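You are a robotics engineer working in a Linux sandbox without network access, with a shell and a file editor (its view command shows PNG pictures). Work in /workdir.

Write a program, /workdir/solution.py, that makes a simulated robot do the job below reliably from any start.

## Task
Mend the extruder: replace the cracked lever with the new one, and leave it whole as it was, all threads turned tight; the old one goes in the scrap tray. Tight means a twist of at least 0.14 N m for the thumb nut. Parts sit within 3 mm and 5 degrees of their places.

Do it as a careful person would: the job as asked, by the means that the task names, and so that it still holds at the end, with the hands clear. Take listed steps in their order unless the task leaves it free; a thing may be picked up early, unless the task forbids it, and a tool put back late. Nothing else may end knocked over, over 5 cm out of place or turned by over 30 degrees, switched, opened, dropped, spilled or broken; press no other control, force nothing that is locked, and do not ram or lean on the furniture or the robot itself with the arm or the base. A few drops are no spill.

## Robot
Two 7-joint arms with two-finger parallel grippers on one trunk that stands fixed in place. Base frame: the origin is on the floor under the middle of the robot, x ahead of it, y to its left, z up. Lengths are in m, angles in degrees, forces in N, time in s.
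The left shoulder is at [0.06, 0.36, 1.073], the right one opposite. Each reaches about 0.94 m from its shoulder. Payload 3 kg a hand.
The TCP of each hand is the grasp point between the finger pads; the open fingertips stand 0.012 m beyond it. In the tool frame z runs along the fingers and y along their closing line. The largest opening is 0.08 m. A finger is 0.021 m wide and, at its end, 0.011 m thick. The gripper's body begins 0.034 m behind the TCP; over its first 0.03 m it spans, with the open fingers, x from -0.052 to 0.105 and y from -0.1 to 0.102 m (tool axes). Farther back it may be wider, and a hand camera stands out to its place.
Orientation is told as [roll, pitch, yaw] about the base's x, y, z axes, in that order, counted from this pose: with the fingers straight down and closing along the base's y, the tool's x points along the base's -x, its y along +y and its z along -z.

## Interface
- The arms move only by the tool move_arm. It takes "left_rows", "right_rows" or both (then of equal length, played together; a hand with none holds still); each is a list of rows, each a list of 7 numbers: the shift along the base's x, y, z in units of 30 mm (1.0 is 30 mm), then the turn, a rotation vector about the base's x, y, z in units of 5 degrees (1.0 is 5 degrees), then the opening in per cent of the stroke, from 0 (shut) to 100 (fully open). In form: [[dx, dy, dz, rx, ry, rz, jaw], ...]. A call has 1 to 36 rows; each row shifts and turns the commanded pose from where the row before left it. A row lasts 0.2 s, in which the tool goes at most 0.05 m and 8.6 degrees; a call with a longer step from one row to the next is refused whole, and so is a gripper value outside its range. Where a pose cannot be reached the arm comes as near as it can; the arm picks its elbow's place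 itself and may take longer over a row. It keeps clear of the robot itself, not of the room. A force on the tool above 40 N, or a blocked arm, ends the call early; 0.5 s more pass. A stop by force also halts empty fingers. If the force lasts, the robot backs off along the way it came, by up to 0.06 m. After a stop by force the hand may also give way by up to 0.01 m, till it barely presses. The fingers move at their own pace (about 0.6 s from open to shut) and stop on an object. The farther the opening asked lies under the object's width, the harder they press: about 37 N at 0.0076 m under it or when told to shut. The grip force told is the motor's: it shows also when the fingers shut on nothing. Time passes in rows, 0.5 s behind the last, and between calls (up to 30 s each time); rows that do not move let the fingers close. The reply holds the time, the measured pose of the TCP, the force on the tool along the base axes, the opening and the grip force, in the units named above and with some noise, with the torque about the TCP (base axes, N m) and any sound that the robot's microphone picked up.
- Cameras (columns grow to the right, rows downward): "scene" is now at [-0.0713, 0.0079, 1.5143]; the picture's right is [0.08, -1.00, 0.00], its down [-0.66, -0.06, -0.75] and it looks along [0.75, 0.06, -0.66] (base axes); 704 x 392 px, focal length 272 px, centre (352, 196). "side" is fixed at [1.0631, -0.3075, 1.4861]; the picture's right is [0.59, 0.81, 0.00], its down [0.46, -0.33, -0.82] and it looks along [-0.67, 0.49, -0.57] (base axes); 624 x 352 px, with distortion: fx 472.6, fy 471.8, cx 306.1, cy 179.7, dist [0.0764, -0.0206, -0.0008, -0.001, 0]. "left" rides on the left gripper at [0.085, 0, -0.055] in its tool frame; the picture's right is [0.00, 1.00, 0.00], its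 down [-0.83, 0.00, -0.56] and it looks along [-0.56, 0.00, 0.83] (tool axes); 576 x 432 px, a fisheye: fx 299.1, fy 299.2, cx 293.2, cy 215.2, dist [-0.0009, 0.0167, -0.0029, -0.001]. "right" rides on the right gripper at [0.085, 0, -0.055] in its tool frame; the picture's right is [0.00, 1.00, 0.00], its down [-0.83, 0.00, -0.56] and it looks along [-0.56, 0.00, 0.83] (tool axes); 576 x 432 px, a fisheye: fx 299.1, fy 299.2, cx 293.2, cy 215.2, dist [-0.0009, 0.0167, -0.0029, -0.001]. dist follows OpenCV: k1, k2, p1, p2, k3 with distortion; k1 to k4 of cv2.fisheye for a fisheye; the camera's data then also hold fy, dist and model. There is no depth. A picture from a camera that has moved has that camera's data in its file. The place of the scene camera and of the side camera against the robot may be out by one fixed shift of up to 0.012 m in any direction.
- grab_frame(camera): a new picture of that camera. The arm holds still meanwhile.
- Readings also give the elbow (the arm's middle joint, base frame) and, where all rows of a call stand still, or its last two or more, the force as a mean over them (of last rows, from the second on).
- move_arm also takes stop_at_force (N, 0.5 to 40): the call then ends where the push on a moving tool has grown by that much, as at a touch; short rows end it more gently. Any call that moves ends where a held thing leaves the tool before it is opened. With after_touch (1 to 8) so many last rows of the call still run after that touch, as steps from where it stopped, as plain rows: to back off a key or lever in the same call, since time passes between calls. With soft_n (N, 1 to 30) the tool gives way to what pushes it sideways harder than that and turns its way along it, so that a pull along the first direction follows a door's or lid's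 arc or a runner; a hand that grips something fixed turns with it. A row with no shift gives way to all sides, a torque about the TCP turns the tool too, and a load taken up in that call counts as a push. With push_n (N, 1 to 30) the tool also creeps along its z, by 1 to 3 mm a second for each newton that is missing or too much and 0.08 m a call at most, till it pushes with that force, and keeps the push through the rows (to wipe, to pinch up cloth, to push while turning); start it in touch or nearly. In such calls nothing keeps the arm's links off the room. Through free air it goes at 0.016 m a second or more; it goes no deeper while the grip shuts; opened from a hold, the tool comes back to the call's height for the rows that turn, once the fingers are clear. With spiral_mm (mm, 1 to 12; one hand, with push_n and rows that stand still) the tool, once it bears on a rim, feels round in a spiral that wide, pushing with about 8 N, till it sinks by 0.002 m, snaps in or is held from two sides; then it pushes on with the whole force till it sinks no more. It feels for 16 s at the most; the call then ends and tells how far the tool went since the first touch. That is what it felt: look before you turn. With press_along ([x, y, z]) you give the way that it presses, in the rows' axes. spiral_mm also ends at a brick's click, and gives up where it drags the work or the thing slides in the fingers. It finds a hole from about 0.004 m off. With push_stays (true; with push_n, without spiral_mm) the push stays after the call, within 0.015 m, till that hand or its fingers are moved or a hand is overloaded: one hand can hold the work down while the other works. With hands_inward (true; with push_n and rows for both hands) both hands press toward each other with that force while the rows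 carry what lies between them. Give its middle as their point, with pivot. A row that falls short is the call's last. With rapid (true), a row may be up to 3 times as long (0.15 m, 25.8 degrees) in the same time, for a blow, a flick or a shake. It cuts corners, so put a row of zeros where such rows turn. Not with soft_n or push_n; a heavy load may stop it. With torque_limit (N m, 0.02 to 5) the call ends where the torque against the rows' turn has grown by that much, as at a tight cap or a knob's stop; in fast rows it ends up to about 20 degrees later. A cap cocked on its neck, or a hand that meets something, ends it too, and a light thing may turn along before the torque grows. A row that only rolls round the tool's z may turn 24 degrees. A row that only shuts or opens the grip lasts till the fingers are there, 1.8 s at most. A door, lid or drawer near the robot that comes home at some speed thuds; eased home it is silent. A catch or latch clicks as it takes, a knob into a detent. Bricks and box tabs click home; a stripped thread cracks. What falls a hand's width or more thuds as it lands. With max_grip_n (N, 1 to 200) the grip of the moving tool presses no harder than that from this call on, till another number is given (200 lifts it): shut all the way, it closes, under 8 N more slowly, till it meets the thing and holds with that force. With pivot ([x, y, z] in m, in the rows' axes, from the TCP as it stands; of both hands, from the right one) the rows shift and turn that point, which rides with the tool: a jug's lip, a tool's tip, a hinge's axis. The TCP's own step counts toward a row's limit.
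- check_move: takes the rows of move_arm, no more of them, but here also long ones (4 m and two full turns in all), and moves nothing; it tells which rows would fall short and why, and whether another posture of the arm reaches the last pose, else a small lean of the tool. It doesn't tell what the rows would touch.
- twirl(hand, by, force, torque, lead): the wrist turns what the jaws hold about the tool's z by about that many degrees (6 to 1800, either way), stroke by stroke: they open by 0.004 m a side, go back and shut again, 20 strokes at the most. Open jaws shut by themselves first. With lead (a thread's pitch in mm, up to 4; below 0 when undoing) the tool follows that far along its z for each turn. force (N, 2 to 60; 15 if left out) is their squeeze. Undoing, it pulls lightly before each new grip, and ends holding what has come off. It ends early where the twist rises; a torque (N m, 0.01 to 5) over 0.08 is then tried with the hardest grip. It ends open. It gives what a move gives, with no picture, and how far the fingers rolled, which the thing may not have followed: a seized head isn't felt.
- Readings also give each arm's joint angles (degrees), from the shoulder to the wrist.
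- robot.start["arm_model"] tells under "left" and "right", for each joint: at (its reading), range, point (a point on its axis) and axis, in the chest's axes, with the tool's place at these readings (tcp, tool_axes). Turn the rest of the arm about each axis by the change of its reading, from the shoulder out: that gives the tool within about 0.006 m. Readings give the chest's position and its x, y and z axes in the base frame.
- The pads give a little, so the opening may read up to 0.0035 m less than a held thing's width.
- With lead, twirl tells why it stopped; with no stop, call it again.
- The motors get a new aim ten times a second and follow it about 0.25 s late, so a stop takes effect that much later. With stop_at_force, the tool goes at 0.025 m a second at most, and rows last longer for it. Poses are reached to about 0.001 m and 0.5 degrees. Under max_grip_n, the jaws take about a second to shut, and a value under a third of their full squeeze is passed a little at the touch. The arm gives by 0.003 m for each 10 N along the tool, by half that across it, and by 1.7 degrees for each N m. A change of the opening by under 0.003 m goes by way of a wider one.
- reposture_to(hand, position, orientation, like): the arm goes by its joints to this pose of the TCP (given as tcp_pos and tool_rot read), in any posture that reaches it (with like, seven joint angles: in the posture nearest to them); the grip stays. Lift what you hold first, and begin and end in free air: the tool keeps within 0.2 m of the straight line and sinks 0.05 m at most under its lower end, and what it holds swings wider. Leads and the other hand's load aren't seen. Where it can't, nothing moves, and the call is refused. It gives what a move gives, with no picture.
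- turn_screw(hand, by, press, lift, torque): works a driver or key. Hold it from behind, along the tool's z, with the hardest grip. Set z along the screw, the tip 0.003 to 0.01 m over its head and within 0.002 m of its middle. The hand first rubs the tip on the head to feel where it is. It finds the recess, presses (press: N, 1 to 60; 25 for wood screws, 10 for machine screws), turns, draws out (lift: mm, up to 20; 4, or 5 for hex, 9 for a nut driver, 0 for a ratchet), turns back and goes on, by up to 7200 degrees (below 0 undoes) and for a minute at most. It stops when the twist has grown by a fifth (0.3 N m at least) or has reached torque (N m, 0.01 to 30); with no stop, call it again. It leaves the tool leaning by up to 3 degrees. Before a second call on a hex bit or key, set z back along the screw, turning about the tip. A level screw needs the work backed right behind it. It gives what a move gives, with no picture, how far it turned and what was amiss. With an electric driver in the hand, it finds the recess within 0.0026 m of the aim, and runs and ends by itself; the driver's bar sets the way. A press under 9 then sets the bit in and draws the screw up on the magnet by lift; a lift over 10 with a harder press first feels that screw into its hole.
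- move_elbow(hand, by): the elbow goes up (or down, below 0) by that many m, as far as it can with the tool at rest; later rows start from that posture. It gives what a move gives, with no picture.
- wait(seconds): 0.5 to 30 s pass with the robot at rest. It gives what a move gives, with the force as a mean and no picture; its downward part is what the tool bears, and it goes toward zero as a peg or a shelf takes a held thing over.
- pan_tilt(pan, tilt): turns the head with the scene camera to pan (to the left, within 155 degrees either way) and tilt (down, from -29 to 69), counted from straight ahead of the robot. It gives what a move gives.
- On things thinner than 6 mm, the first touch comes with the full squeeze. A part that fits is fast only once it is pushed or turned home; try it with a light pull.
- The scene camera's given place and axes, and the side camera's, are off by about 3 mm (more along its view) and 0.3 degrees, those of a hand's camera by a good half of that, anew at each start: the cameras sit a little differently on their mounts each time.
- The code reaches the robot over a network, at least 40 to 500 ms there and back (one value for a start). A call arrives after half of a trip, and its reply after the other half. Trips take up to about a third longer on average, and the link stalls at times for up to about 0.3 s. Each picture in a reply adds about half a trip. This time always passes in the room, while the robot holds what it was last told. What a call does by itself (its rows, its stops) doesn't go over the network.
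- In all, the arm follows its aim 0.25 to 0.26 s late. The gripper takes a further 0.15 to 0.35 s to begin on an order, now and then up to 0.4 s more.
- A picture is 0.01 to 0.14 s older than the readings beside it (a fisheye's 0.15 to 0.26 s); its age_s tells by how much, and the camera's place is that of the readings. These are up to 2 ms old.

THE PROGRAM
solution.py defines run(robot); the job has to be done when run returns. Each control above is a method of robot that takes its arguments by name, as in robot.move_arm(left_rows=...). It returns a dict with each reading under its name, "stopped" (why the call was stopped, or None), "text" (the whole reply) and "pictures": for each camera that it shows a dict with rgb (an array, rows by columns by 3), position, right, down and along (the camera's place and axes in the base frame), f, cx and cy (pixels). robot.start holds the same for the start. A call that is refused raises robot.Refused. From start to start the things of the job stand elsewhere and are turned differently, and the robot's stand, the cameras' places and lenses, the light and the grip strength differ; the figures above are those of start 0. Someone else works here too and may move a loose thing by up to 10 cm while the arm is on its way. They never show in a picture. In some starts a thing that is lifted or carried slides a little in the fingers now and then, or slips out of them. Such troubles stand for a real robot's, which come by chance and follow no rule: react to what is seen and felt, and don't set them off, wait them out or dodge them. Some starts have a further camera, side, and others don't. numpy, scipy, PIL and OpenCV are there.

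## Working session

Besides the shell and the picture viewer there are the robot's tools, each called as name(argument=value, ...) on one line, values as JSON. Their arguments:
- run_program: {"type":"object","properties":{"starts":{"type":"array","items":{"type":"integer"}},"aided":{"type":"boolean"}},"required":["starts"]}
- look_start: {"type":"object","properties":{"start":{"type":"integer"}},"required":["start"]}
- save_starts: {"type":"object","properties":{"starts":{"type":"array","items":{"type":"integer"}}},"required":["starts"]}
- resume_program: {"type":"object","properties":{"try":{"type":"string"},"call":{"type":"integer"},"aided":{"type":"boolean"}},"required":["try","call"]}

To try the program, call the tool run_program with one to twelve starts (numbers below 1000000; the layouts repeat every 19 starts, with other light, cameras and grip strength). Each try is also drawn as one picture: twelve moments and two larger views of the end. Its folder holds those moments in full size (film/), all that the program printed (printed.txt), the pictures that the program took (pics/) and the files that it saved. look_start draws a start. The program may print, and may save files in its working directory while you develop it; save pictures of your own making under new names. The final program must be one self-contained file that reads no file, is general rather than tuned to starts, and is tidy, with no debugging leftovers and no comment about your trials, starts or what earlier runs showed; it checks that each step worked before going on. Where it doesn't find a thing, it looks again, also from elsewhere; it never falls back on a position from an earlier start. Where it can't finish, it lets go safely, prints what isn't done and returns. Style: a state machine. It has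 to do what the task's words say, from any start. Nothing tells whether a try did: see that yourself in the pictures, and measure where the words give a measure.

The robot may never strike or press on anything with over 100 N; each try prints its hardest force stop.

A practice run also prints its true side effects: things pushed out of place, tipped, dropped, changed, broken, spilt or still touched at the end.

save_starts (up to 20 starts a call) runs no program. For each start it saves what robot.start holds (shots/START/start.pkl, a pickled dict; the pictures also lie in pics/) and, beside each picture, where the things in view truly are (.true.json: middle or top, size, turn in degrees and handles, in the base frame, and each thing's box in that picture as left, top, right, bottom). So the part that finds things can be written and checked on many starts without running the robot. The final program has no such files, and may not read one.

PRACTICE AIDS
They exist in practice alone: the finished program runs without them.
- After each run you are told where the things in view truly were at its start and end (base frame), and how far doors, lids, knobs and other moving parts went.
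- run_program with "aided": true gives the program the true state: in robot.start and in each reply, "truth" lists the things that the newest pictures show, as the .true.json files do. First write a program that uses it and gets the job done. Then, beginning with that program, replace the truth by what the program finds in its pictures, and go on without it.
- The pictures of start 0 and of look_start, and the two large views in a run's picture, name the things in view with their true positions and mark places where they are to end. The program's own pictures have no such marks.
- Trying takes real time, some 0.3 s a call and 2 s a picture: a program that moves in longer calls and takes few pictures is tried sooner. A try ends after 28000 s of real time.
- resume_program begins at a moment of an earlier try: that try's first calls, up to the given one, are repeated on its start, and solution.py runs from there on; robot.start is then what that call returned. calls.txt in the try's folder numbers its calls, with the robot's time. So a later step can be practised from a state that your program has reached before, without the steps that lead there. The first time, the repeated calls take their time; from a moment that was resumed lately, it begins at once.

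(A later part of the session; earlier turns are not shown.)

```bash
cd /workdir && grep -n -E "tighten|start_thread|TRUE thumb" runs/013_start1/printed.txt | sed -n 8,130p | cut -c1-215 | sed -e 's/<fit_nuts//' -e 's/d\[[^]]*\]//'
```

```text
339:#268 385.7 L roll<start_thread n21  r172 | [ 641.3   77.3 1007.4] [-0.3, 0.1, 72.4] F[-0.1, 0.6, -0.6] T0.06 g19.1/42 j3 -4 j7 97
340:#269 386.9 L go<lower_onto<start_thread n3  r-0 | [639.7  79.1 995.5] [0.2, 0.2, 73.0] F[-0.3, -0.5, 0.0] T0.02 g19.1/42 j3 -4 j7 98
345:#274 392.8 L shift<lower_onto<start_thread n9  r0 | [640.   79.4 990.4] [0.2, 0.2, 72.9] F[-0.4, -0.7, 0.8] T0.0 g19.1/42 j3 -4 j7 98 STOP stopped in row 7 (left hand): the force on the to
346:      TRUE thumb nut ((0.641, 0.081, 0.982), -35.0, 0)
347:#275 393.5 L shift<start_thread n1  r0 | [640.   79.4 990.4] [0.2, 0.2, 72.9] F[0.1, -0.1, -0.4] T-0.01 g19.1/43 j3 -4 j7 98
348:#276 401.1 L roll<stroke<start_thread n35  r-286 | [641.7  79.8 989.7] [0.1, 0.2, 146.2] F[0.3, 3.0, -0.4] T0.0 g19.1/42 j3 36 j7 -177
349:#277 402.5 L shift<pull<start_thread n4  r0 | [641.7  79.8 989.7] [0.1, 0.2, 146.2] F[1.06, 2.62, -3.35] T-0.02 g19.1/42 j3 36 j7 -177
350:#278 403.3 L shift<start_thread n1  r0 | [641.7  79.9 989.7] [0.1, 0.2, 146.3] F[-0.1, 1.1, 0.3] T0.0 g19.1/42 j3 36 j7 -177
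351:#279 404.5 L shift<set_fingers<start_thread n1  r0 | [641.7  79.8 989.7] [0.1, 0.2, 146.3] F[0.12, 0.14, 0.01] T-0.01 g25.9/0 j3 36 j7 -177
352:#280 407.2 L roll<regrip<tighten n11  r252 | [641.6  80.2 989.8] [-0.1, 0.0, 38.7] F[0.2, -0.6, 0.3] T-0.04 g25.9/0 j3 1 j7 65
353:#281 408.0 L shift<regrip<tighten n1  r0 | [640.7  80.  990.5] [-0.1, 0.0, 38.1] F[0.3, -0.1, 0.2] T0.0 g25.9/0 j3 1 j7 64
355:#283 412.2 L roll<stroke<tighten n11  r-253 | [640.9  80.6 990.1] [-0.1, 0.0, 144.9] F[0.1, 3.5, 0.5] T-0.01 g19.9/15 j3 37 j7 -178
357:#285 416.1 L roll<regrip<tighten n11  r252 | [641.1  80.2 990.2] [-0.1, 0.0, 37.9] F[0.4, 0.6, -0.2] T0.01 g26.1/0 j3 1 j7 64
358:#286 416.9 L shift<regrip<tighten n1  r0 | [640.9  80.1 989. ] [0.0, 0.0, 37.3] F[0.0, 0.3, 0.0] T0.0 g26.1/0 j3 1 j7 63
360:#288 421.8 L roll<stroke<tighten n11  r-252 | [640.7  80.5 988.3] [0.0, 0.0, 144.5] F[1.2, -0.2, -0.4] T-0.01 g19.6/15 j3 37 j7 -179
362:#290 426.6 L roll<regrip<tighten n11  r252 | [640.6  79.5 990. ] [0.1, -0.1, 37.1] F[0.0, -0.4, 0.7] T-0.01 g25.7/0 j3 2 j7 64
363:#291 427.3 L shift<regrip<tighten n1  r0 | [640.6  81.1 987.9] [0.2, -0.1, 36.6] F[-0.8, 0.7, -0.8] T-0.01 g25.7/0 j3 2 j7 63
365:#293 431.5 L roll<stroke<tighten n11  r-252 | [640.5  80.9 987.4] [0.2, 0.2, 144.6] F[1.0, -2.4, -1.0] T-0.02 g20.1/16 j3 36 j7 -179
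367:#295 435.7 L roll<regrip<tighten n11  r252 | [640.9  81.6 987.8] [0.3, -0.1, 37.5] F[-0.4, -0.5, -0.8] T-0.03 g26.0/0 j3 0 j7 63
368:#296 436.4 L shift<regrip<tighten n1  r0 | [640.5  80.4 987.6] [0.3, -0.1, 36.9] F[0.3, -0.5, 0.1] T0.02 g26.0/0 j3 0 j7 63
370:#298 440.8 L roll<stroke<tighten n11  r-252 | [640.5  80.7 987.2] [0.1, 0.3, 145.0] F[-0.1, 1.5, 1.0] T-0.02 g20.1/15 j3 36 j7 -178
372:#300 444.7 L roll<regrip<tighten n11  r252 | [640.9  80.8 988. ] [0.2, 0.0, 37.9] F[-0.2, 0.2, -0.1] T-0.01 g25.7/0 j3 1 j7 64
374:#302 448.3 L roll<stroke<tighten n11  r-252 | [640.   79.9 987.7] [0.1, 0.2, -116.0] F[-0.6, 2.0, -0.5] T0.11 g19.8/15 j3 22 j7 -84 STOP stopped in row 9 (left hand): the torque grew by the amount ask
375:      TRUE thumb nut ((0.641, 0.081, 0.979), -39.0, 0)
376:#303 449.3 L twist<tighten | [640.   79.9 987.7] [0.1, 0.2, -116.1] F[-0.8, 0.08, -0.15] T0.09 g19.8/15 j3 22 j7 -84
378:#305 451.3 L shift<regrip<tighten n1  r0 | [641.3  80.7 986.8] [0.2, 0.2, -116.1] F[0.1, -0.7, 0.6] T0.04 g25.8/0 j3 22 j7 -84
380:#307 453.3 L roll<tighten n1  r-7 | [641.   80.9 986.7] [0.1, 0.3, -123.2] F[-1.0, -0.2, -0.2] T0.16 g19.3/42 j3 23 j7 -91
381:#308 454.3 L twist<tighten | [641.   80.9 986.7] [0.0, 0.3, -123.3] F[-0.16, -0.27, 0.46] T0.05 g19.3/42 j3 23 j7 -91
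382:#309 455.1 L roll<tighten n1  r-7 | [641.   80.9 986.7] [-0.1, 0.3, -130.0] F[0.0, -0.5, 0.3] T0.25 g19.3/42 j3 24 j7 -97
383:#310 456.2 L twist<tighten | [641.   80.9 986.7] [-0.1, 0.3, -130.2] F[0.46, 0.06, 0.16] T0.14 g19.3/42 j3 24 j7 -97
384:#311 457.2 L twist<tighten | [641.   80.9 986.7] [0.0, 0.3, -130.2] F[-0.08, 0.04, 0.77] T0.02 g19.3/42 j3 24 j7 -98
385:#312 458.4 L twist<tighten | [641.   80.9 986.7] [0.0, 0.3, -130.2] F[0.14, 0.0, 0.5] T0.21 g19.3/42 j3 24 j7 -98
386:#313 459.4 L twist<tighten | [641.   80.9 986.7] [0.0, 0.3, -130.3] F[0.32, 0.1, 0.66] T0.18 g19.3/42 j3 24 j7 -98
387:#314 460.5 L twist<tighten | [641.   80.9 986.7] [0.0, 0.3, -130.3] F[0.17, -0.25, 0.42] T0.15 g19.3/42 j3 24 j7 -98
388:#315 461.3 L roll<tighten n1  r-7 | [641.   80.9 986.7] [0.1, 0.3, -136.8] F[-2.1, 1.3, 2.0] T0.38 g19.3/42 j3 25 j7 -104
389:#316 462.4 L twist<tighten | [641.1  80.8 986.7] [0.0, 0.3, -137.1] F[0.18, -0.18, 0.76] T0.14 g19.3/42 j3 25 j7 -104
390:#317 463.4 L twist<tighten | [641.1  80.8 986.7] [0.0, 0.3, -137.2] F[-0.01, 0.12, 0.59] T0.27 g19.3/42 j3 25 j7 -104
391:#318 464.5 L twist<tighten | [641.   80.8 986.7] [0.0, 0.3, -137.2] F[0.11, -0.27, 0.86] T0.2 g19.3/42 j3 25 j7 -104
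392:#319 465.6 L twist<tighten | [641.   80.8 986.7] [0.0, 0.3, -137.2] F[0.32, -0.2, 0.53] T0.08 g19.3/42 j3 25 j7 -104
393:#320 466.6 L twist<tighten | [641.   80.8 986.7] [0.0, 0.2, -137.2] F[0.48, 0.03, 0.59] T0.08 g19.3/42 j3 25 j7 -104
394:#321 467.4 L roll<tighten n1  r-7 | [641.1  80.8 986.7] [0.0, 0.3, -143.8] F[2.5, -2.5, -0.1] T0.37 g19.3/42 j3 26 j7 -110
395:#322 468.5 L twist<tighten | [641.1  80.8 986.7] [0.0, 0.2, -144.0] F[0.21, -0.52, 0.72] T0.19 g19.3/42 j3 26 j7 -111
396:#323 469.5 L twist<tighten | [641.1  80.8 986.7] [0.0, 0.3, -144.0] F[0.16, -0.24, 0.51] T0.16 g19.3/42 j3 26 j7 -111
397:#324 470.6 L twist<tighten | [641.1  80.8 986.7] [0.1, 0.2, -144.1] F[-0.06, -0.25, 0.4] T0.08 g19.3/42 j3 26 j7 -111
398:#325 471.6 L twist<tighten | [641.1  80.8 986.7] [0.1, 0.2, -144.1] F[0.3, -0.18, 0.44] T0.24 g19.3/42 j3 26 j7 -111
399:#326 472.7 L twist<tighten | [641.1  80.8 986.7] [0.0, 0.2, -144.1] F[0.04, -0.31, 0.5] T0.12 g19.3/42 j3 26 j7 -111
400:#327 473.5 L roll<tighten n1  r-7 | [641.1  80.7 986.6] [0.0, 0.2, -150.6] F[-0.4, -0.9, 0.0] T0.48 g19.3/42 j3 27 j7 -117
401:#328 474.6 L twist<tighten | [641.1  80.7 986.6] [0.0, 0.2, -150.9] F[0.21, -0.2, 0.64] T0.34 g19.3/42 j3 27 j7 -117
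402:#329 475.6 L twist<tighten | [641.1  80.7 986.6] [0.0, 0.2, -150.9] F[-0.03, -0.61, 0.45] T0.27 g19.3/42 j3 27 j7 -117
403:#330 476.7 L twist<tighten | [641.1  80.7 986.6] [0.0, 0.2, -151.0] F[0.11, -0.48, 0.03] T0.03 g19.3/42 j3 27 j7 -117
404:#331 477.8 L twist<tighten | [641.1  80.7 986.6] [0.0, 0.2, -151.0] F[0.21, -0.81, 0.27] T0.16 g19.3/42 j3 27 j7 -117
405:#332 478.9 L twist<tighten | [641.1  80.7 986.6] [0.0, 0.2, -151.0] F[0.07, -0.61, 0.55] T0.13 g19.3/42 j3 27 j7 -117
406:#333 480.4 L roll<tighten n1  r-7 | [641.3  80.8 986.7] [0.0, 0.1, -157.9] F[-0.8, -0.9, 0.4] T0.18 g19.6/42 j3 28 j7 -124
407:#334 481.4 L twist<tighten | [641.3  80.8 986.7] [0.0, 0.2, -158.0] F[0.94, -0.95, -1.29] T0.1 g19.6/42 j3 28 j7 -124
408:#335 482.2 L roll<tighten n1  r-7 | [641.3  80.7 986.8] [0.0, 0.2, -164.7] F[-0.2, -0.8, -1.6] T0.29 g19.7/42 j3 29 j7 -130
409:#336 483.3 L twist<tighten | [641.3  80.7 986.9] [0.0, 0.1, -165.1] F[0.24, -0.22, -1.34] T0.04 g19.7/42 j3 29 j7 -131
410:#337 484.4 L twist<tighten | [641.3  80.7 986.9] [0.0, 0.2, -165.2] F[0.04, -0.43, -1.05] T0.0 g19.7/42 j3 29 j7 -131
411:#338 485.4 L twist<tighten | [641.3  80.7 986.9] [0.0, 0.1, -165.2] F[0.13, -0.7, -1.33] T0.01 g19.7/42 j3 29 j7 -131
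412:#339 486.5 L twist<tighten | [641.4  80.7 987. ] [0.0, 0.1, -165.2] F[0.37, -0.11, -0.83] T0.01 g19.7/42 j3 29 j7 -131
413:#340 487.6 L twist<tighten | [641.3  80.7 987. ] [0.0, 0.2, -165.3] F[0.37, -0.2, -0.98] T-0.08 g19.7/42 j3 29 j7 -131
414:#341 488.4 L roll<tighten n1  r-7 | [641.4  80.6 987.1] [0.0, 0.2, -172.3] F[0.5, 0.8, -2.0] T0.13 g19.5/42 j3 30 j7 -138
415:#342 489.4 L twist<tighten | [641.4  80.6 987.1] [0.0, 0.2, -172.5] F[-0.63, -0.19, -1.11] T-0.07 g19.5/42 j3 30 j7 -138
416:#343 490.2 L roll<tighten n1  r-7 | [641.7  80.6 987.3] [0.0, 0.2, -179.0] F[1.4, -0.9, -1.7] T0.14 g19.0/42 j3 31 j7 -144
417:#344 491.3 L twist<tighten | [641.7  80.5 987.3] [0.0, 0.2, -179.3] F[0.92, -1.31, -1.0] T0.04 g19.1/42 j3 31 j7 -144
418:#345 492.1 L roll<tighten n1  r-7 | [641.3  80.7 987.4] [0.0, 0.2, 174.4] F[0.7, 0.3, -1.4] T0.4 g19.1/42 j3 32 j7 -150
419:#346 493.1 L twist<tighten | [641.3  80.7 987.4] [0.0, 0.2, 174.0] F[-0.37, 0.26, -1.0] T0.12 g19.1/42 j3 32 j7 -151
420:#347 494.2 L twist<tighten | [641.3  80.7 987.4] [0.0, 0.2, 173.9] F[-0.09, 0.46, -1.45] T0.13 g19.1/42 j3 32 j7 -151
421:#348 495.3 L twist<tighten | [641.3  80.7 987.4] [0.1, 0.2, 173.9] F[-0.63, 0.15, -1.39] T0.1 g19.1/42 j3 32 j7 -151
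422:#349 496.3 L twist<tighten | [641.3  80.7 987.4] [0.0, 0.2, 173.9] F[-0.38, 0.25, -1.25] T0.12 g19.1/42 j3 32 j7 -151
423:#350 497.4 L twist<tighten | [641.3  80.7 987.4] [0.0, 0.2, 173.9] F[0.03, 0.3, -1.21] T0.07 g19.0/42 j3 32 j7 -151
424:#351 498.2 L roll<tighten n1  r-7 | [641.5  80.5 987.6] [0.0, 0.3, 167.5] F[0.2, -1.5, -0.6] T0.32 g19.7/42 j3 33 j7 -157
425:#352 499.3 L twist<tighten | [641.5  80.5 987.6] [-0.1, 0.2, 167.3] F[0.42, -1.26, -1.02] T0.18 g19.7/42 j3 33 j7 -157
426:#353 500.3 L twist<tighten | [641.5  80.5 987.6] [-0.1, 0.3, 167.2] F[0.82, -1.32, -1.51] T0.19 g19.7/42 j3 34 j7 -157
427:#354 501.4 L twist<tighten | [641.5  80.5 987.6] [0.0, 0.2, 167.2] F[0.56, -0.83, -1.48] T0.08 g19.7/42 j3 34 j7 -157
428:#355 502.5 L twist<tighten | [641.5  80.5 987.6] [0.0, 0.3, 167.0] F[3.36, -1.62, -1.68] T0.08 g19.7/42 j3 34 j7 -157
429:#356 503.5 L twist<tighten | [641.5  80.5 987.6] [0.0, 0.3, 166.9] F[3.53, -1.38, -1.96] T0.09 g19.7/42 j3 34 j7 -157
430:#357 505.5 L shift<set_fingers<tighten n1  r0 | [640.6  81.3 987.5] [0.0, 0.3, 166.9] F[0.8, -0.64, -0.86] T0.01 g25.8/0 j3 34 j7 -158
431:#358 506.9 L shift<tighten n4  r0 | [ 641.3   81.  1015.5] [0.0, 0.3, 166.9] F[0.5, -0.7, 0.8] T0.01 g25.8/0 j3 34 j7 -158
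432:Setback (tighten the thumb nuts): the thumb nut does not get tight
438:#362 516.0 L go<reach_for_nut<tighten n4  r0 | [640.7  80.7 987.7] [-0.2, 0.1, 22.7] F[0.2, -0.1, -0.3] T0.02 g27.4/0 j3 6 j7 50
439:#363 517.0 L roll<regrip<tighten n2  r36 | [640.7  80.7 987.8] [-0.3, 0.1, 58.9] F[-0.1, 0.6, 0.3] T0.0 g27.4/0 j3 2 j7 85
441:#365 519.2 L roll<stroke<tighten n12  r-274 | [640.2  80.3 987.8] [-0.1, 0.1, 55.5] F[0.3, 0.0, -0.3] T0.06 g20.2/16 j3 2 j7 82 STOP stopped in row 2 (left hand): the torque grew by the amount aske
442:      TRUE thumb nut ((0.641, 0.081, 0.979), -74.0, 0)
443:#366 520.3 L twist<tighten | [640.2  80.3 987.8] [-0.2, 0.2, 55.4] F[-0.53, 0.25, 0.01] T0.08 g20.2/16 j3 2 j7 82
445:#368 522.2 L shift<regrip<tighten n1  r0 | [641.4  81.1 986.7] [-0.2, 0.2, 55.4] F[0.3, -0.5, -0.2] T0.0 g25.2/0 j3 2 j7 81
447:#370 524.0 L roll<tighten n1  r-7 | [640.9  80.8 986.8] [-0.1, 0.2, 48.9] F[1.4, -1.5, 0.0] T0.14 g19.6/42 j3 3 j7 75
448:#371 525.1 L twist<tighten | [640.9  80.8 986.8] [-0.1, 0.2, 48.7] F[-0.48, -1.15, 0.38] T0.06 g19.6/42 j3 3 j7 75
449:#372 525.9 L roll<tighten n1  r-7 | [641.   80.8 986.8] [0.0, 0.2, 41.5] F[-1.7, -0.5, 0.1] T0.01 g19.3/42 j3 4 j7 68
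450:#373 526.9 L twist<tighten | [641.   80.8 986.8] [0.0, 0.2, 41.4] F[-0.27, -0.8, 0.75] T-0.05 g19.3/42 j3 4 j7 68
451:#374 527.7 L roll<tighten n1  r-7 | [641.7  81.2 986.8] [0.0, 0.2, 34.7] F[0.8, -0.6, 0.8] T0.11 g18.9/42 j3 5 j7 61
452:#375 528.8 L twist<tighten | [641.7  81.2 986.8] [-0.1, 0.2, 34.4] F[2.22, -0.15, 0.34] T0.11 g18.9/42 j3 5 j7 61
453:#376 529.5 L roll<tighten n1  r-7 | [640.9  80.6 986.8] [-0.1, 0.2, 28.2] F[0.9, -0.4, 0.3] T0.44 g19.1/42 j3 6 j7 55
454:#377 530.6 L twist<tighten | [640.9  80.6 986.8] [0.0, 0.2, 27.8] F[-0.99, -0.16, 0.67] T0.37 g19.1/42 j3 6 j7 55
455:#378 531.7 L twist<tighten | [640.9  80.6 986.8] [-0.1, 0.2, 27.7] F[-2.14, -0.68, 0.44] T0.09 g19.1/42 j3 6 j7 55
456:#379 532.7 L twist<tighten | [640.9  80.6 986.8] [0.0, 0.2, 27.7] F[-2.06, -0.8, 0.33] T0.11 g19.1/42 j3 6 j7 55
457:#380 533.8 L twist<tighten | [640.9  80.6 986.8] [0.0, 0.2, 27.7] F[-2.21, -0.93, 0.32] T0.08 g19.1/42 j3 6 j7 55
458:#381 534.9 L twist<tighten | [640.9  80.6 986.8] [0.0, 0.2, 27.7] F[-2.39, -0.91, 0.55] T0.1 g19.0/42 j3 6 j7 55
459:#382 535.6 L roll<tighten n1  r-7 | [641.6  80.9 986.8] [-0.1, 0.2, 20.9] F[0.2, -0.1, 0.6] T0.34 g19.9/42 j3 6 j7 48
460:#383 536.7 L twist<tighten | [641.6  80.9 986.7] [-0.1, 0.2, 20.7] F[1.16, -0.62, 0.65] T0.16 g19.9/42 j3 7 j7 48
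461:#384 537.8 L twist<tighten | [641.6  80.9 986.7] [-0.1, 0.1, 20.6] F[1.39, -0.11, 0.42] T0.0 g19.9/42 j3 7 j7 48
462:#385 538.9 L twist<tighten | [641.6  80.9 986.7] [-0.1, 0.1, 20.6] F[1.66, -0.13, 0.3] T0.17 g19.9/42 j3 7 j7 48
463:#386 539.9 L twist<tighten | [641.5  80.9 986.7] [-0.1, 0.1, 20.6] F[1.89, -0.32, 0.53] T0.02 g19.9/42 j3 7 j7 48
464:#387 541.0 L twist<tighten | [641.5  80.9 986.7] [-0.1, 0.1, 20.6] F[1.44, -0.07, 0.3] T0.17 g19.9/42 j3 7 j7 48
465:#388 541.8 L roll<tighten n1  r-7 | [641.2  80.7 986.7] [-0.1, 0.1, 13.8] F[1.6, -0.7, -0.5] T0.26 g20.0/42 j3 8 j7 41
466:#389 542.9 L twist<tighten | [641.2  80.7 986.7] [-0.1, 0.1, 13.6] F[0.09, -0.05, 0.52] T0.04 g20.0/42 j3 8 j7 41
467:#390 543.6 L roll<tighten n1  r-7 | [641.3  80.6 986.7] [-0.1, 0.1, 6.8] F[0.6, -0.5, -0.9] T0.08 g19.4/42 j3 8 j7 35
468:#391 544.7 L twist<tighten | [641.3  80.6 986.7] [0.0, 0.2, 6.5] F[-0.04, -0.15, 0.64] T0.01 g19.4/42 j3 8 j7 34
469:#392 545.5 L roll<tighten n1  r-7 | [641.1  80.8 986.6] [0.0, 0.2, -0.2] F[1.4, -1.1, 0.1] T0.12 g19.0/42 j3 9 j7 28
470:#393 546.5 L twist<tighten | [641.1  80.8 986.6] [0.0, 0.2, -0.5] F[0.53, -0.14, 0.48] T-0.09 g19.0/42 j3 9 j7 28
471:#394 547.3 L roll<tighten n1  r-7 | [641.1  80.8 986.5] [-0.2, 0.2, -7.0] F[-1.7, 1.7, 0.9] T0.34 g19.0/42 j3 10 j7 21
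472:#395 548.4 L twist<tighten | [641.   80.8 986.5] [-0.2, 0.2, -7.3] F[-0.1, -0.15, 0.65] T0.28 g19.0/42 j3 10 j7 21
473:#396 549.5 L twist<tighten | [641.1  80.8 986.5] [-0.2, 0.2, -7.4] F[-0.37, 0.18, 0.07] T0.28 g19.0/42 j3 10 j7 21
474:#397 550.5 L twist<tighten | [641.1  80.8 986.5] [-0.2, 0.2, -7.4] F[-0.34, -0.09, 0.18] T0.21 g19.0/42 j3 10 j7 21
475:#398 551.6 L twist<tighten | [641.1  80.8 986.5] [-0.3, 0.2, -7.4] F[-0.17, -0.02, 0.17] T0.33 g19.0/42 j3 10 j7 21
476:#399 552.7 L twist<tighten | [641.1  80.8 986.5] [-0.2, 0.2, -7.4] F[-0.33, 0.3, 0.31] T0.06 g19.0/42 j3 10 j7 21
477:#400 553.8 L shift<set_fingers<tighten n1  r0 | [641.1  80.8 986.5] [-0.3, 0.2, -7.4] F[-0.01, 0.0, 0.03] T0.0 g25.0/0 j3 10 j7 21
478:#401 555.2 L shift<tighten n4  r0 | [ 640.3   81.  1015.4] [-0.3, 0.3, -7.4] F[-1.0, -0.4, 0.6] T0.0 g25.0/0 j3 11 j7 21
484:      TRUE thumb nut ((0.641, 0.081, 0.979), -76.0, 0)
496:      TRUE thumb nut ((0.599, 0.038, 0.999), 153.0, 0)
499:#417 578.7 L roll<start_thread n21  r166 | [ 598.5   36.3 1006.5] [-0.3, 0.3, 66.9] F[0.1, 0.5, -0.3] T0.03 g18.8/42 j3 2 j7 98
500:#418 579.9 L go<lower_onto<start_thread n3  r-0 | [598.7  36.9 995. ] [-0.1, -0.1, 67.3] F[-0.4, 1.0, -0.1] T0.02 g18.8/42 j3 1 j7 99
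505:#423 586.5 L shift<lower_onto<start_thread n9  r0 | [598.1  38.1 990. ] [0.0, -0.1, 67.3] F[0.1, 0.8, 0.2] T0.02 g18.8/42 j3 1 j7 99 STOP stopped in row 6 (left hand): the force on the tool c
506:      TRUE thumb nut ((0.598, 0.038, 0.982), -41.0, 0)
```

```bash
cd /workdir && cat dev/e4.py dev/e5.py | cut -c1-220; for r in 004_start2 005_start2 006_start0 007_start0; do echo == $r; grep -n -i -E "twirl|twist|rolled|stroke" runs/$r/printed.txt | cut -c1-420 | head -14; done
```

```text
def run(robot):
    a=Arm2(robot,'left')
    c=np.array(thing(robot.start,'extruder cover')[0]['centre'])
    E=lambda u,v,z: np.array([*(c+Rz(-135)@[u,v,0])[:2],z])
    def put(s,zc,yaw):
        a.to([*s[:2],1.04],yaw); a.to([*s[:2],zc+0.012],yaw); a.show('over')
        a.to([*s[:2],zc-0.01],yaw,stop_at_force=3,step=0.003,hold=0); a.show('down')
        a.to(jaw=45,hold=4); a.grab('put'); a.tr('thumb nut','extruder cover'); a.to([*s[:2],1.04],yaw)
    for u,spot in ((-0.03,E(-0.12,-0.045,0)),(0.03,E(-0.12,-0.0,0))):
        n=E(u,-0.016,0)
        a.to([n[0],n[1],1.04],45,jaw=42)
        a.to([n[0],n[1],0.987],45); a.show('at')
        for k in range(6):
            a.r=robot.twirl(hand='left',by=-1800,force=15,lead=-0.8); a.show('twirl')
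            a.tr('thumb nut')
            if a.r['left_finger_gap']<0.022: break
        else: return
        a.jaw=0
        a.to(a.p+[0,0,0.03]); a.show('lift'); a.grab('nutheld')
        put(spot,0.913,-135)
    for yaw in (-135,-45,45):
        a.to(E(0,0,1.02),yaw,jaw=100); a.grab(f'nonuts{yaw}')
    a.to(E(0,0.016,1.02),45,jaw=35); a.to(E(0,0.016,0.987),45); a.grab('rib')
    a.to(jaw=0,hold=5,max_grip_n=20); a.show('rib'); a.grab('ribheld')
    a.to(a.p+[0,0,0.03],step=0.005,stop_at_force=15); a.show('lift'); a.grab('coverlift'); a.tr('extruder cover')
    if a.r['stopped']: return
    put(E(-0.19,0.0,0),0.920,45)
    for yaw in (45,-45,-135,-210):
        a.to(E(0,0,1.0)+Rz(yaw)@[0.0,0,0],yaw,jaw=100); a.grab(f'open{yaw}')
        a.to(E(0,0,1.0)+Rz(yaw)@[0.07,0,0],yaw,jaw=100); a.grab(f'opentop{yaw}')
    a.tr('cracked lever','extruder cover','drive gear')
def run(robot):
    a=Arm2(robot,'left')
    c=np.array([0.6664,0.0834,0])
    E=lambda u,v,z: np.array([*(c+Rz(-135)@[u,v,0])[:2],z])
    def brief(tag):
        r=a.r; print(tag,r['time_s'],np.round((a.p-n)*1000,1),r['left_tool_rot'],'F',r['left_wrist_force'],'T',r['left_torque'],'gap',r['left_finger_gap'],r['left_gripper_force'],'j7',r['left_joint angles'][6],(r['stoppe
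    n=E(-0.03,-0.016,0.987)
    p0=a.p
    a.to(n+[0,0,0.03],-200,jaw=42,hold=0); brief('arrive')
    for k in range(4):
        a.r=robot.wait(seconds=0.5); brief('wait')
    a.rows([[0,0,-1,0,0,0,42]]); brief('down')
    for k in range(3):
        a.r=robot.wait(seconds=0.5); brief('wait')
    for k in range(2):
        a.to(n,-200,hold=1); brief('corr')
    a.grab('at')
    Z=lambda jaw:[0,0,0,0,0,0,jaw]
    roll=lambda deg,jaw,m=12:[[0,0,0,0,0,deg/m/5,jaw]]*m
    dz=lambda d,jaw:[0,0,d/0.03,0,0,0,jaw]
    a.rows([Z(0)],max_grip_n=25); brief('shut')
    for k in range(6):
        a.rows([[0,0,0,0,0,0.5/5,0]]); brief('break')
    a.rows([[0,0,0,0,0,-3/5,0]])
    for k in range(9):
        a.rows([dz(0.002,0)]+roll(280,0)+[Z(0)]*2); brief('turned')
        if a.r['left_wrist_force'][2]>-1.5:
            a.rows([dz(0.003,0),Z(0),Z(0)]); brief('pull')
            if a.r['left_wrist_force'][2]>-2.5: break
            a.rows([dz(-0.003,0)])
        a.rows([dz(-0.0014,0),Z(42)]+roll(-280,42)+[Z(42)]); brief('back')
        a.rows([Z(0)]); brief('shut')
    a.rows([dz(0.01,0),Z(0),Z(0)]); brief('off'); a.grab('off')
    a.rows([dz(-0.002,0)]*10,stop_at_force=3); brief('touch'); a.grab('touch')
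    a.rows([dz(-0.001,0)],max_grip_n=10)
    for k in range(9):
        a.rows(roll(-280,0)+[Z(0)]*2,torque_limit=0.1); brief('on')
        if a.r['stopped']: break
        a.rows([Z(42),dz(-0.0006,42)]+roll(280,42)+[Z(42)]); brief('back')
        a.rows([Z(0)]); brief('shut')
    a.rows([Z(42)]); y=a.yaw; a.rows(roll(60-y,42)); a.to([n[0],n[1],0.987],60); brief('ready')
    a.r=robot.twirl(hand='left',by=360,force=15,lead=0.8,torque=0.2); brief('twirl'); print(a.r['text'][-400:])
    a.jaw=42; a.to([n[0],n[1],0.987],60)
    a.rows([Z(0)],max_grip_n=200); brief('shut')
    for k in range(25):
        a.rows([[0,0,0,0,0,-(1 if k<5 else 4)/5,0],Z(0),Z(0)]); brief('tight')
    a.rows([Z(42)])
== 004_start2
7:twirl t 76.2 p [0.6404, -0.0609, 0.9873] rot [-0.2, 0.1, -114.0] F [-0.1, -0.6, -0.2] T [-0.03, 0.02, -0.01] gap 0.0318 gf 0.0 j [-10.9, 30.0, 44.6, 99.3, -23.6, 60.6, -204.3] stop None pics []
8:    TEXT: fingers rolled: -561.0 | strokes: 7
10:twirl t 140.6 p [0.6424, -0.0569, 0.9886] rot [-0.3, 0.6, -113.8] F [0.1, 0.0, 0.1] T [0.0, 0.0, 0.0] gap 0.031 gf 0.1 j [-11.1, 30.7, 45.2, 98.6, -23.9, 60.7, -204.3] stop None pics []
11:    TEXT: fingers rolled: -378.0 | strokes: 5
13:twirl t 208.6 p [0.6417, -0.0582, 0.9899] rot [-0.4, 0.7, -112.7] F [0.4, 1.3, -0.2] T [0.0, 0.02, 0.0] gap 0.0317 gf 0.0 j [-11.6, 30.5, 45.6, 98.9, -23.7, 60.6, -205.5] stop None pics []
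14:    TEXT: fingers rolled: -390.0 | strokes: 6
16:twirl t 228.0 p [0.6396, -0.0639, 0.9948] rot [-0.4, 0.7, -112.6] F [0.5, -0.5, 0.0] T [0.01, -0.01, 0.01] gap 0.02 gf 13.3 j [-12.4, 29.2, 45.7, 99.8, -22.7, 60.6, -206.4] stop it has come off its thread and is still held pics []
17:    TEXT: fingers rolled: -180.0 | strokes: 2 | stopped: it has come off its thread and is still held
29:twirl t 249.0 p [0.649, -0.0801, 1.0261] rot [-0.3, 0.9, -88.0] F [0.6, 1.0, -0.2] T [0.02, 0.0, 0.01] gap 0.001 gf 0.1 j [-29.7, 88.7, 108.7, 92.1, -87.1, 108.0, -208.7] stop the jaws are shut, and hold nothing pics []
30:    TEXT: fingers rolled: 0.0 | strokes: 0 | stopped: the jaws are shut, and hold nothing
== 005_start2
10:twirl t 272.1 p [0.5986, -0.1023, 0.99] rot [0.1, 0.5, -116.9] F [-0.6, 0.3, 0.1] T [0.02, 0.0, 0.02] gap 0.0317 gf 0.1 j [-11.5, 16.5, 39.3, 113.9, -12.7, 53.3, -209.0] stop None pics []
11:    TEXT: stops so far: 3, the hardest at 67 N | fingers rolled: -920.0 | strokes: 6
14:twirl t 330.7 p [0.5982, -0.1035, 0.9964] rot [-0.4, 0.2, -135.1] F [-0.1, -0.3, -0.3] T [0.01, 0.01, 0.0] gap 0.0195 gf 11.7 j [-7.8, 15.2, 35.2, 113.4, -10.2, 54.3, -192.5] stop it has come off its thread and is still held pics []
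15:    TEXT: stops so far: 3, the hardest at 67 N | fingers rolled: -700.0 | strokes: 5 | stopped: it has come off its thread and is still held
== 006_start0
3:twirl t 73.6 p [0.6759, 0.1164, 0.9893] rot [0.1, -0.4, 75.2] F [0.1, -0.2, -0.8] T [-0.03, 0.02, -0.01] gap 0.0316 gf 0.0 j [23.6, 24.2, -2.3, 97.4, 0.7, 58.6, 96.4] stop None pics []
4:    TEXT: fingers rolled: -751.0 | strokes: 6
7:twirl t 132.8 p [0.6763, 0.116, 0.9953] rot [0.4, 0.4, 85.3] F [-0.3, -0.1, 0.5] T [0.0, 0.02, 0.02] gap 0.0195 gf 12.7 j [26.2, 24.0, -5.5, 96.9, 3.2, 59.5, 104.8] stop it has come off its thread and is still held pics []
8:    TEXT: fingers rolled: -730.0 | strokes: 5 | stopped: it has come off its thread and is still held
22:twirl t 230.3 p [0.6336, 0.0736, 0.9922] rot [-0.5, 0.4, 64.8] F [-0.4, 0.7, -0.6] T [-0.03, 0.0, 0.0] gap 0.0315 gf 0.1 j [7.0, 21.3, 21.6, 103.5, -8.8, 56.4, 96.9] stop None pics []
23:    TEXT: fingers rolled: -920.0 | strokes: 6
26:twirl t 283.1 p [0.6338, 0.0737, 1.0007] rot [0.2, 0.5, 64.7] F [-0.4, 0.4, -0.6] T [0.07, -0.01, -0.02] gap 0.0192 gf 13.8 j [-8.6, 24.9, 39.8, 101.9, -17.5, 59.9, 102.2] stop it has come off its thread and is still held pics []
27:    TEXT: fingers rolled: -540.0 | strokes: 4 | stopped: it has come off its thread and is still held
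== 007_start0
55:twirl 176.5 [ 0.2  0.8 -0.4] [-0.2, -0.4, -130.0] F [0.7, 0.2, 0.5] T [0.01, 0.0, 0.03] gap 0.032 0.1 j7 -103.9  ['left_mean force: [0.47, 0.23, 0.04]', 'right_mean force: [-0.14, -0.03, -0.05]', 'fingers rolled: 360.0'] [(0.979, 96.0, 0)]
66:fingers rolled: 360.0
67:strokes: 5
```

```bash
cd /workdir && sed -n 45,110p runs/007_start0/printed.txt | cut -c1-260
```

```text
back 106.2 [ 0.8 -0.   0.2] [0.1, 0.3, 80.0] F [0.2, 0.2, 0.0] T [-0.01, -0.02, -0.02] gap 0.0333 0.0 j7 95.5  [] [(0.98, -7.0, 0)]
shut 108.0 [-0.4 -0.1  0.3] [0.2, 0.3, 79.9] F [-3.7, 0.1, 0.3] T [-0.02, 0.0, 0.01] gap 0.0205 6.6 j7 95.5  ['left_mean force: [-1.32, 0.3, 0.28]', 'right_mean force: [0.06, -0.06, 0.01]'] [(0.98, -7.0, 0)]
on 111.4 [-0.7 -0.1 -0.2] [-0.1, 0.1, 160.1] F [-0.1, 1.5, 0.4] T [-0.03, -0.03, -0.03] gap 0.0205 6.8 j7 -172.1  ['left_mean force: [-0.19, 1.02, -0.2]', 'right_mean force: [-0.1, 0.18, 0.07]'] [(0.98, 75.0, 0)]
back 115.3 [-0.5 -0.7 -0.8] [0.1, 0.2, 79.9] F [0.3, 0.0, 0.0] T [0.05, -0.02, -0.04] gap 0.0334 0.0 j7 95.2  [] [(0.98, 75.0, 0)]
shut 117.3 [-0.5 -0.4 -0.7] [0.2, 0.2, 79.8] F [-3.4, 0.5, 0.8] T [0.02, -0.01, 0.0] gap 0.0199 10.0 j7 95.1  ['left_mean force: [-0.96, 0.16, 0.13]', 'right_mean force: [-0.2, -0.07, 0.01]'] [(0.98, 75.0, 0)]
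on 121.4 [-0.1  0.1 -1.2] [-0.1, 0.0, 159.9] F [0.9, -0.3, -1.8] T [0.08, -0.01, -0.02] gap 0.0196 10.4 j7 -171.9  ['left_mean force: [0.0, -0.24, -0.33]', 'right_mean force: [0.0, 0.19, -0.14]'] [(0.979, 159.0, 0)]
back 126.2 [ 0.9 -0.2 -0.7] [0.2, 0.0, 79.8] F [-0.1, 0.1, -0.1] T [0.02, -0.03, -0.02] gap 0.0334 0.0 j7 95.0  [] [(0.979, 159.0, 0)]
shut 128.1 [-0.3 -0.2 -0.6] [0.3, 0.0, 79.8] F [-4.6, 0.4, -0.1] T [0.04, -0.01, -0.01] gap 0.02 10.2 j7 95.0  ['left_mean force: [-1.54, 0.45, 0.19]', 'right_mean force: [0.06, 0.08, -0.13]'] [(0.979, 159.0, 0)]
on 129.4 [-0.3 -0.  -0.9] [0.5, -0.1, 31.2] F [-0.1, 2.9, 0.5] T [0.0, -0.04, 0.11] gap 0.0201 9.2 j7 49.3 stopped in row 4 (left hand): the torque grew by the amount asked; the commanded pose is now the measured one [] [(0.979, 114.0, 0)]
ready 134.8 [0.3 0.5 0.4] [0.0, -0.4, 59.9] F [0.1, 0.4, 0.7] T [0.0, -0.01, 0.02] gap 0.0334 0.0 j7 76.7  ['left_mean force: [0.09, -0.25, 0.0]', 'right_mean force: [-0.32, 0.29, 0.09]'] [(0.979, 114.0, 0)]
twirl 176.5 [ 0.2  0.8 -0.4] [-0.2, -0.4, -130.0] F [0.7, 0.2, 0.5] T [0.01, 0.0, 0.03] gap 0.032 0.1 j7 -103.9  ['left_mean force: [0.47, 0.23, 0.04]', 'right_mean force: [-0.14, -0.03, -0.05]', 'fingers rolled: 360.0'] [(0.979, 96.0, 0)]
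-0.1, -0.2]
right_mean force: [-0.14, -0.03, -0.05]
right_torque: [0.03, -0.01, 0.0]
right_finger_gap: 0.0802
right_gripper_force: 0.1
right_joint angles: [20.9, -10.2, 5.4, 112.8, 1.0, 77.4, 26.0]
right_elbow: [0.0801, -0.3452, 1.3958]
chest position: [-0.0, 0.0001, 1.0729]
chest axes: [[1.0, 0.0, 0.0], [0.0, 1.0, 0.0], [0.0, 0.0, 1.0]]
head pan, tilt: [4.9, 41.4]
fingers rolled: 360.0
strokes: 5
shut 183.7 [ 0.6  1.5 -0.8] [-0.2, 0.0, 59.8] F [-0.3, 0.8, -0.7] T [-0.11, -0.24, 0.04] gap 0.0189 37.1 j7 78.1  ['left_mean force: [-0.34, 0.25, 0.43]', 'right_mean force: [-0.09, 0.14, 0.11]'] [(0.979, 96.0, 0)]
tight 184.8 [ 0.7  1.5 -0.8] [-0.2, 0.0, 59.0] F [0.8, -0.9, 0.6] T [0.07, 0.22, 0.16] gap 0.0189 37.3 j7 77.4  ['left_mean force: [0.18, -0.31, 0.53]', 'right_mean force: [-0.07, 0.01, -0.22]'] [(0.979, 95.0, 0)]
tight 186.0 [ 0.7  1.5 -0.8] [-0.2, 0.1, 58.2] F [-2.4, 0.3, 0.2] T [-0.05, -0.18, 0.1] gap 0.019 37.4 j7 76.5  ['left_mean force: [-0.14, -0.17, 0.78]', 'right_mean force: [-0.05, 0.17, -0.16]'] [(0.979, 95.0, 0)]
tight 187.2 [ 0.7  1.5 -0.8] [-0.2, 0.1, 57.3] F [1.5, -0.2, -0.1] T [-0.01, 0.19, 0.17] gap 0.019 37.3 j7 75.7  ['left_mean force: [0.15, -0.27, 0.47]', 'right_mean force: [0.01, 0.06, 0.21]'] [(0.979, 94.0, 0)]
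tight 188.3 [ 0.7  1.5 -0.8] [-0.3, 0.1, 56.2] F [5.8, -1.3, 0.0] T [-0.02, 0.08, 0.24] gap 0.019 37.4 j7 74.6  ['left_mean force: [3.54, -0.28, 0.33]', 'right_mean force: [0.07, -0.45, -0.12]'] [(0.979, 93.0, 0)]
tight 189.5 [ 0.7  1.5 -0.8] [-0.4, 0.1, 55.4] F [7.3, -1.3, 0.4] T [0.15, 0.22, 0.08] gap 0.019 37.2 j7 73.8  ['left_mean force: [4.01, -0.34, 0.24]', 'right_mean force: [-0.09, -0.22, 0.04]'] [(0.979, 93.0, 0)]
tight 190.7 [ 0.8  1.4 -0.8] [-0.4, 0.1, 51.2] F [4.4, 0.9, 0.5] T [0.19, 0.03, 0.17] gap 0.019 36.6 j7 69.8  ['left_mean force: [4.47, 0.44, 0.09]', 'right_mean force: [0.16, 0.2, -0.01]'] [(0.979, 89.0, 0)]
tight 191.9 [ 0.8  1.3 -0.8] [-0.4, 0.1, 47.4] F [4.7, -2.0, -0.5] T [0.09, -0.1, 0.17] gap 0.019 37.3 j7 66.2  ['left_mean force: [4.44, -0.45, 0.07]', 'right_mean force: [0.23, -0.27, 0.18]'] [(0.979, 86.0, 0)]
tight 193.1 [ 0.8  1.1 -0.8] [-0.4, -0.1, 43.4] F [3.5, 0.3, 0.4] T [-0.1, -0.08, 0.32] gap 0.0191 37.1 j7 62.5  ['left_mean force: [4.12, -1.37, -0.07]', 'right_mean force: [0.04, 0.08, 0.04]'] [(0.979, 83.0, 0)]
tight 194.2 [ 0.6  0.8 -0.8] [-0.4, -0.2, 39.3] F [4.7, -1.0, -0.2] T [-0.06, 0.07, 0.24] gap 0.0191 36.9 j7 58.7  ['left_mean force: [4.76, -0.48, 0.24]', 'right_mean force: [0.23, 0.12, -0.01]'] [(0.979, 80.0, 0)]
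tight 195.4 [ 0.5  0.6 -0.8] [-0.2, 0.2, 35.5] F [1.5, -2.5, 0.4] T [0.16, 0.16, 0.29] gap 0.0195 37.5 j7 54.8  ['left_mean force: [0.77, -1.77, 0.35]', 'right_mean force: [0.25, 0.23, 0.21]'] [(0.979, 80.0, 0)]
tight 196.6 [ 1.   0.9 -0.8] [-0.1, 0.2, 31.5] F [2.7, -3.5, -0.1] T [-0.2, 0.0, 0.23] gap 0.0195 37.0 j7 51.0  ['left_mean force: [3.19, -3.13, 0.0]', 'right_mean force: [-0.21, -0.1, 0.14]'] [(0.979, 79.0, 0)]
tight 197.8 [ 0.7  0.6 -0.8] [-0.3, 0.2, 27.3] F [2.9, -2.4, -0.5] T [-0.02, -0.13, 0.17] gap 0.0199 36.7 j7 47.0  ['left_mean force: [4.26, -3.5, -0.01]', 'right_mean force: [-0.2, 0.03, -0.02]'] [(0.979, 79.0, 0)]
tight 198.9 [ 1.1  0.7 -0.8] [-0.3, 0.2, 23.2] F [1.8, -3.0, -0.2] T [0.09, -0.01, 0.2] gap 0.0199 36.9 j7 43.0  ['left_mean force: [2.96, -2.62, 0.2]', 'right_mean force: [-0.19, -0.13, -0.24]'] [(0.979, 79.0, 0)]
tight 200.1 [ 0.6  0.4 -0.8] [-0.4, 0.2, 19.0] F [2.2, -3.0, 0.6] T [-0.05, -0.06, 0.15] gap 0.0197 37.0 j7 39.1  ['left_mean force: [3.87, -3.57, 0.12]', 'right_mean force: [-0.13, -0.16, 0.01]'] [(0.979, 79.0, 0)]
tight 201.3 [ 0.6  0.3 -0.7] [-0.4, 0.1, 14.8] F [6.7, -3.9, -0.1] T [-0.06, 0.02, 0.05] gap 0.0194 36.9 j7 35.0  ['left_mean force: [5.0, -3.91, 0.1]', 'right_mean force: [0.03, 0.02, 0.02]'] [(0.979, 79.0, 0)]
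tight 203.2 [ 0.5  0.2 -0.7] [-0.2, 0.2, 10.9] F [0.6, -0.5, -2.8] T [-0.2, -0.06, -0.05] gap 0.0194 37.0 j7 31.4  ['left_mean force: [0.57, -1.0, -0.29]', 'right_mean force: [0.13, -0.04, -0.24]'] [(0.979, 79.0, 0)]
tight 204.4 [ 0.6  0.2 -0.6] [-0.4, 0.2, 7.2] F [4.3, -2.9, -2.6] T [0.08, -0.03, 0.11] gap 0.0193 37.0 j7 27.8  ['left_mean force: [3.34, -3.3, -2.32]', 'right_mean force: [0.09, -0.21, -0.22]'] [(0.979, 79.0, 0)]
tight 205.5 [ 0.   0.1 -0.5] [-0.4, 0.1, 3.3] F [-0.4, -2.6, 0.0] T [-0.21, 0.04, 0.19] gap 0.0194 37.0 j7 24.0  ['left_mean force: [1.35, -2.94, 0.04]', 'right_mean force: [-0.15, 0.04, -0.26]'] [(0.979, 79.0, 0)]
tight 206.7 [ 0.2  0.1 -0.5] [-0.4, 0.1, -0.6] F [1.4, -5.2, -0.7] T [0.22, 0.05, 0.2] gap 0.0194 36.7 j7 20.3  ['left_mean force: [1.16, -3.35, 0.22]', 'right_mean force: [-0.03, 0.18, -0.21]'] [(0.979, 77.0, 0)]
tight 207.9 [ 0.2  0.1 -0.4] [-0.4, 0.2, -4.6] F [1.9, -3.7, 0.1] T [-0.09, 0.11, 0.19] gap 0.0196 36.8 j7 16.5  ['left_mean force: [0.99, -2.78, -0.14]', 'right_mean force: [-0.2, -0.06, -0.05]'] [(0.979, 77.0, 0)]
tight 209.1 [ 0.   0.1 -0.3] [-0.3, 0.1, -8.6] F [1.0, -2.3, 0.2] T [0.05, 0.08, 0.3] gap 0.0196 37.1 j7 12.8  ['left_mean force: [3.02, -3.5, -0.45]', 'right_mean force: [-0.11, 0.41, -0.02]'] [(0.979, 77.0, 0)]
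tight 210.2 [ 0.   0.1 -0.3] [-0.4, 0.1, -12.9] F [0.8, -3.4, -0.5] T [0.04, 0.02, 0.33] gap 0.0195 37.0 j7 8.6  ['left_mean force: [0.7, -3.78, 0.02]', 'right_mean force: [0.27, -0.05, -0.07]'] [(0.979, 76.0, 0)]
tight 211.4 [ 0.   0.1 -0.2] [-0.4, 0.0, -17.0] F [0.4, -2.0, 0.3] T [0.04, 0.0, 0.23] gap 0.0198 36.6 j7 4.6  ['left_mean force: [0.15, -2.68, -0.01]', 'right_mean force: [-0.08, 0.2, 0.12]'] [(0.979, 76.0, 0)]
tight 212.6 [-0.2  0.2 -0.2] [-0.4, 0.0, -21.1] F [1.3, -2.8, 0.9] T [-0.08, 0.03, 0.12] gap 0.0197 37.0 j7 0.8  ['left_mean force: [0.07, -2.75, 0.36]', 'right_mean force: [-0.01, 0.02, -0.4]'] [(0.979, 76.0, 0)]
tight 213.8 [-0.2  0.2 -0.1] [-0.4, 0.0, -25.0] F [1.3, -3.7, 0.5] T [0.07, -0.04, -0.01] gap 0.0191 37.0 j7 -3.0  ['left_mean force: [0.1, -3.74, 0.14]', 'right_mean force: [-0.22, 0.1, -0.03]'] [(0.979, 76.0, 0)]
```

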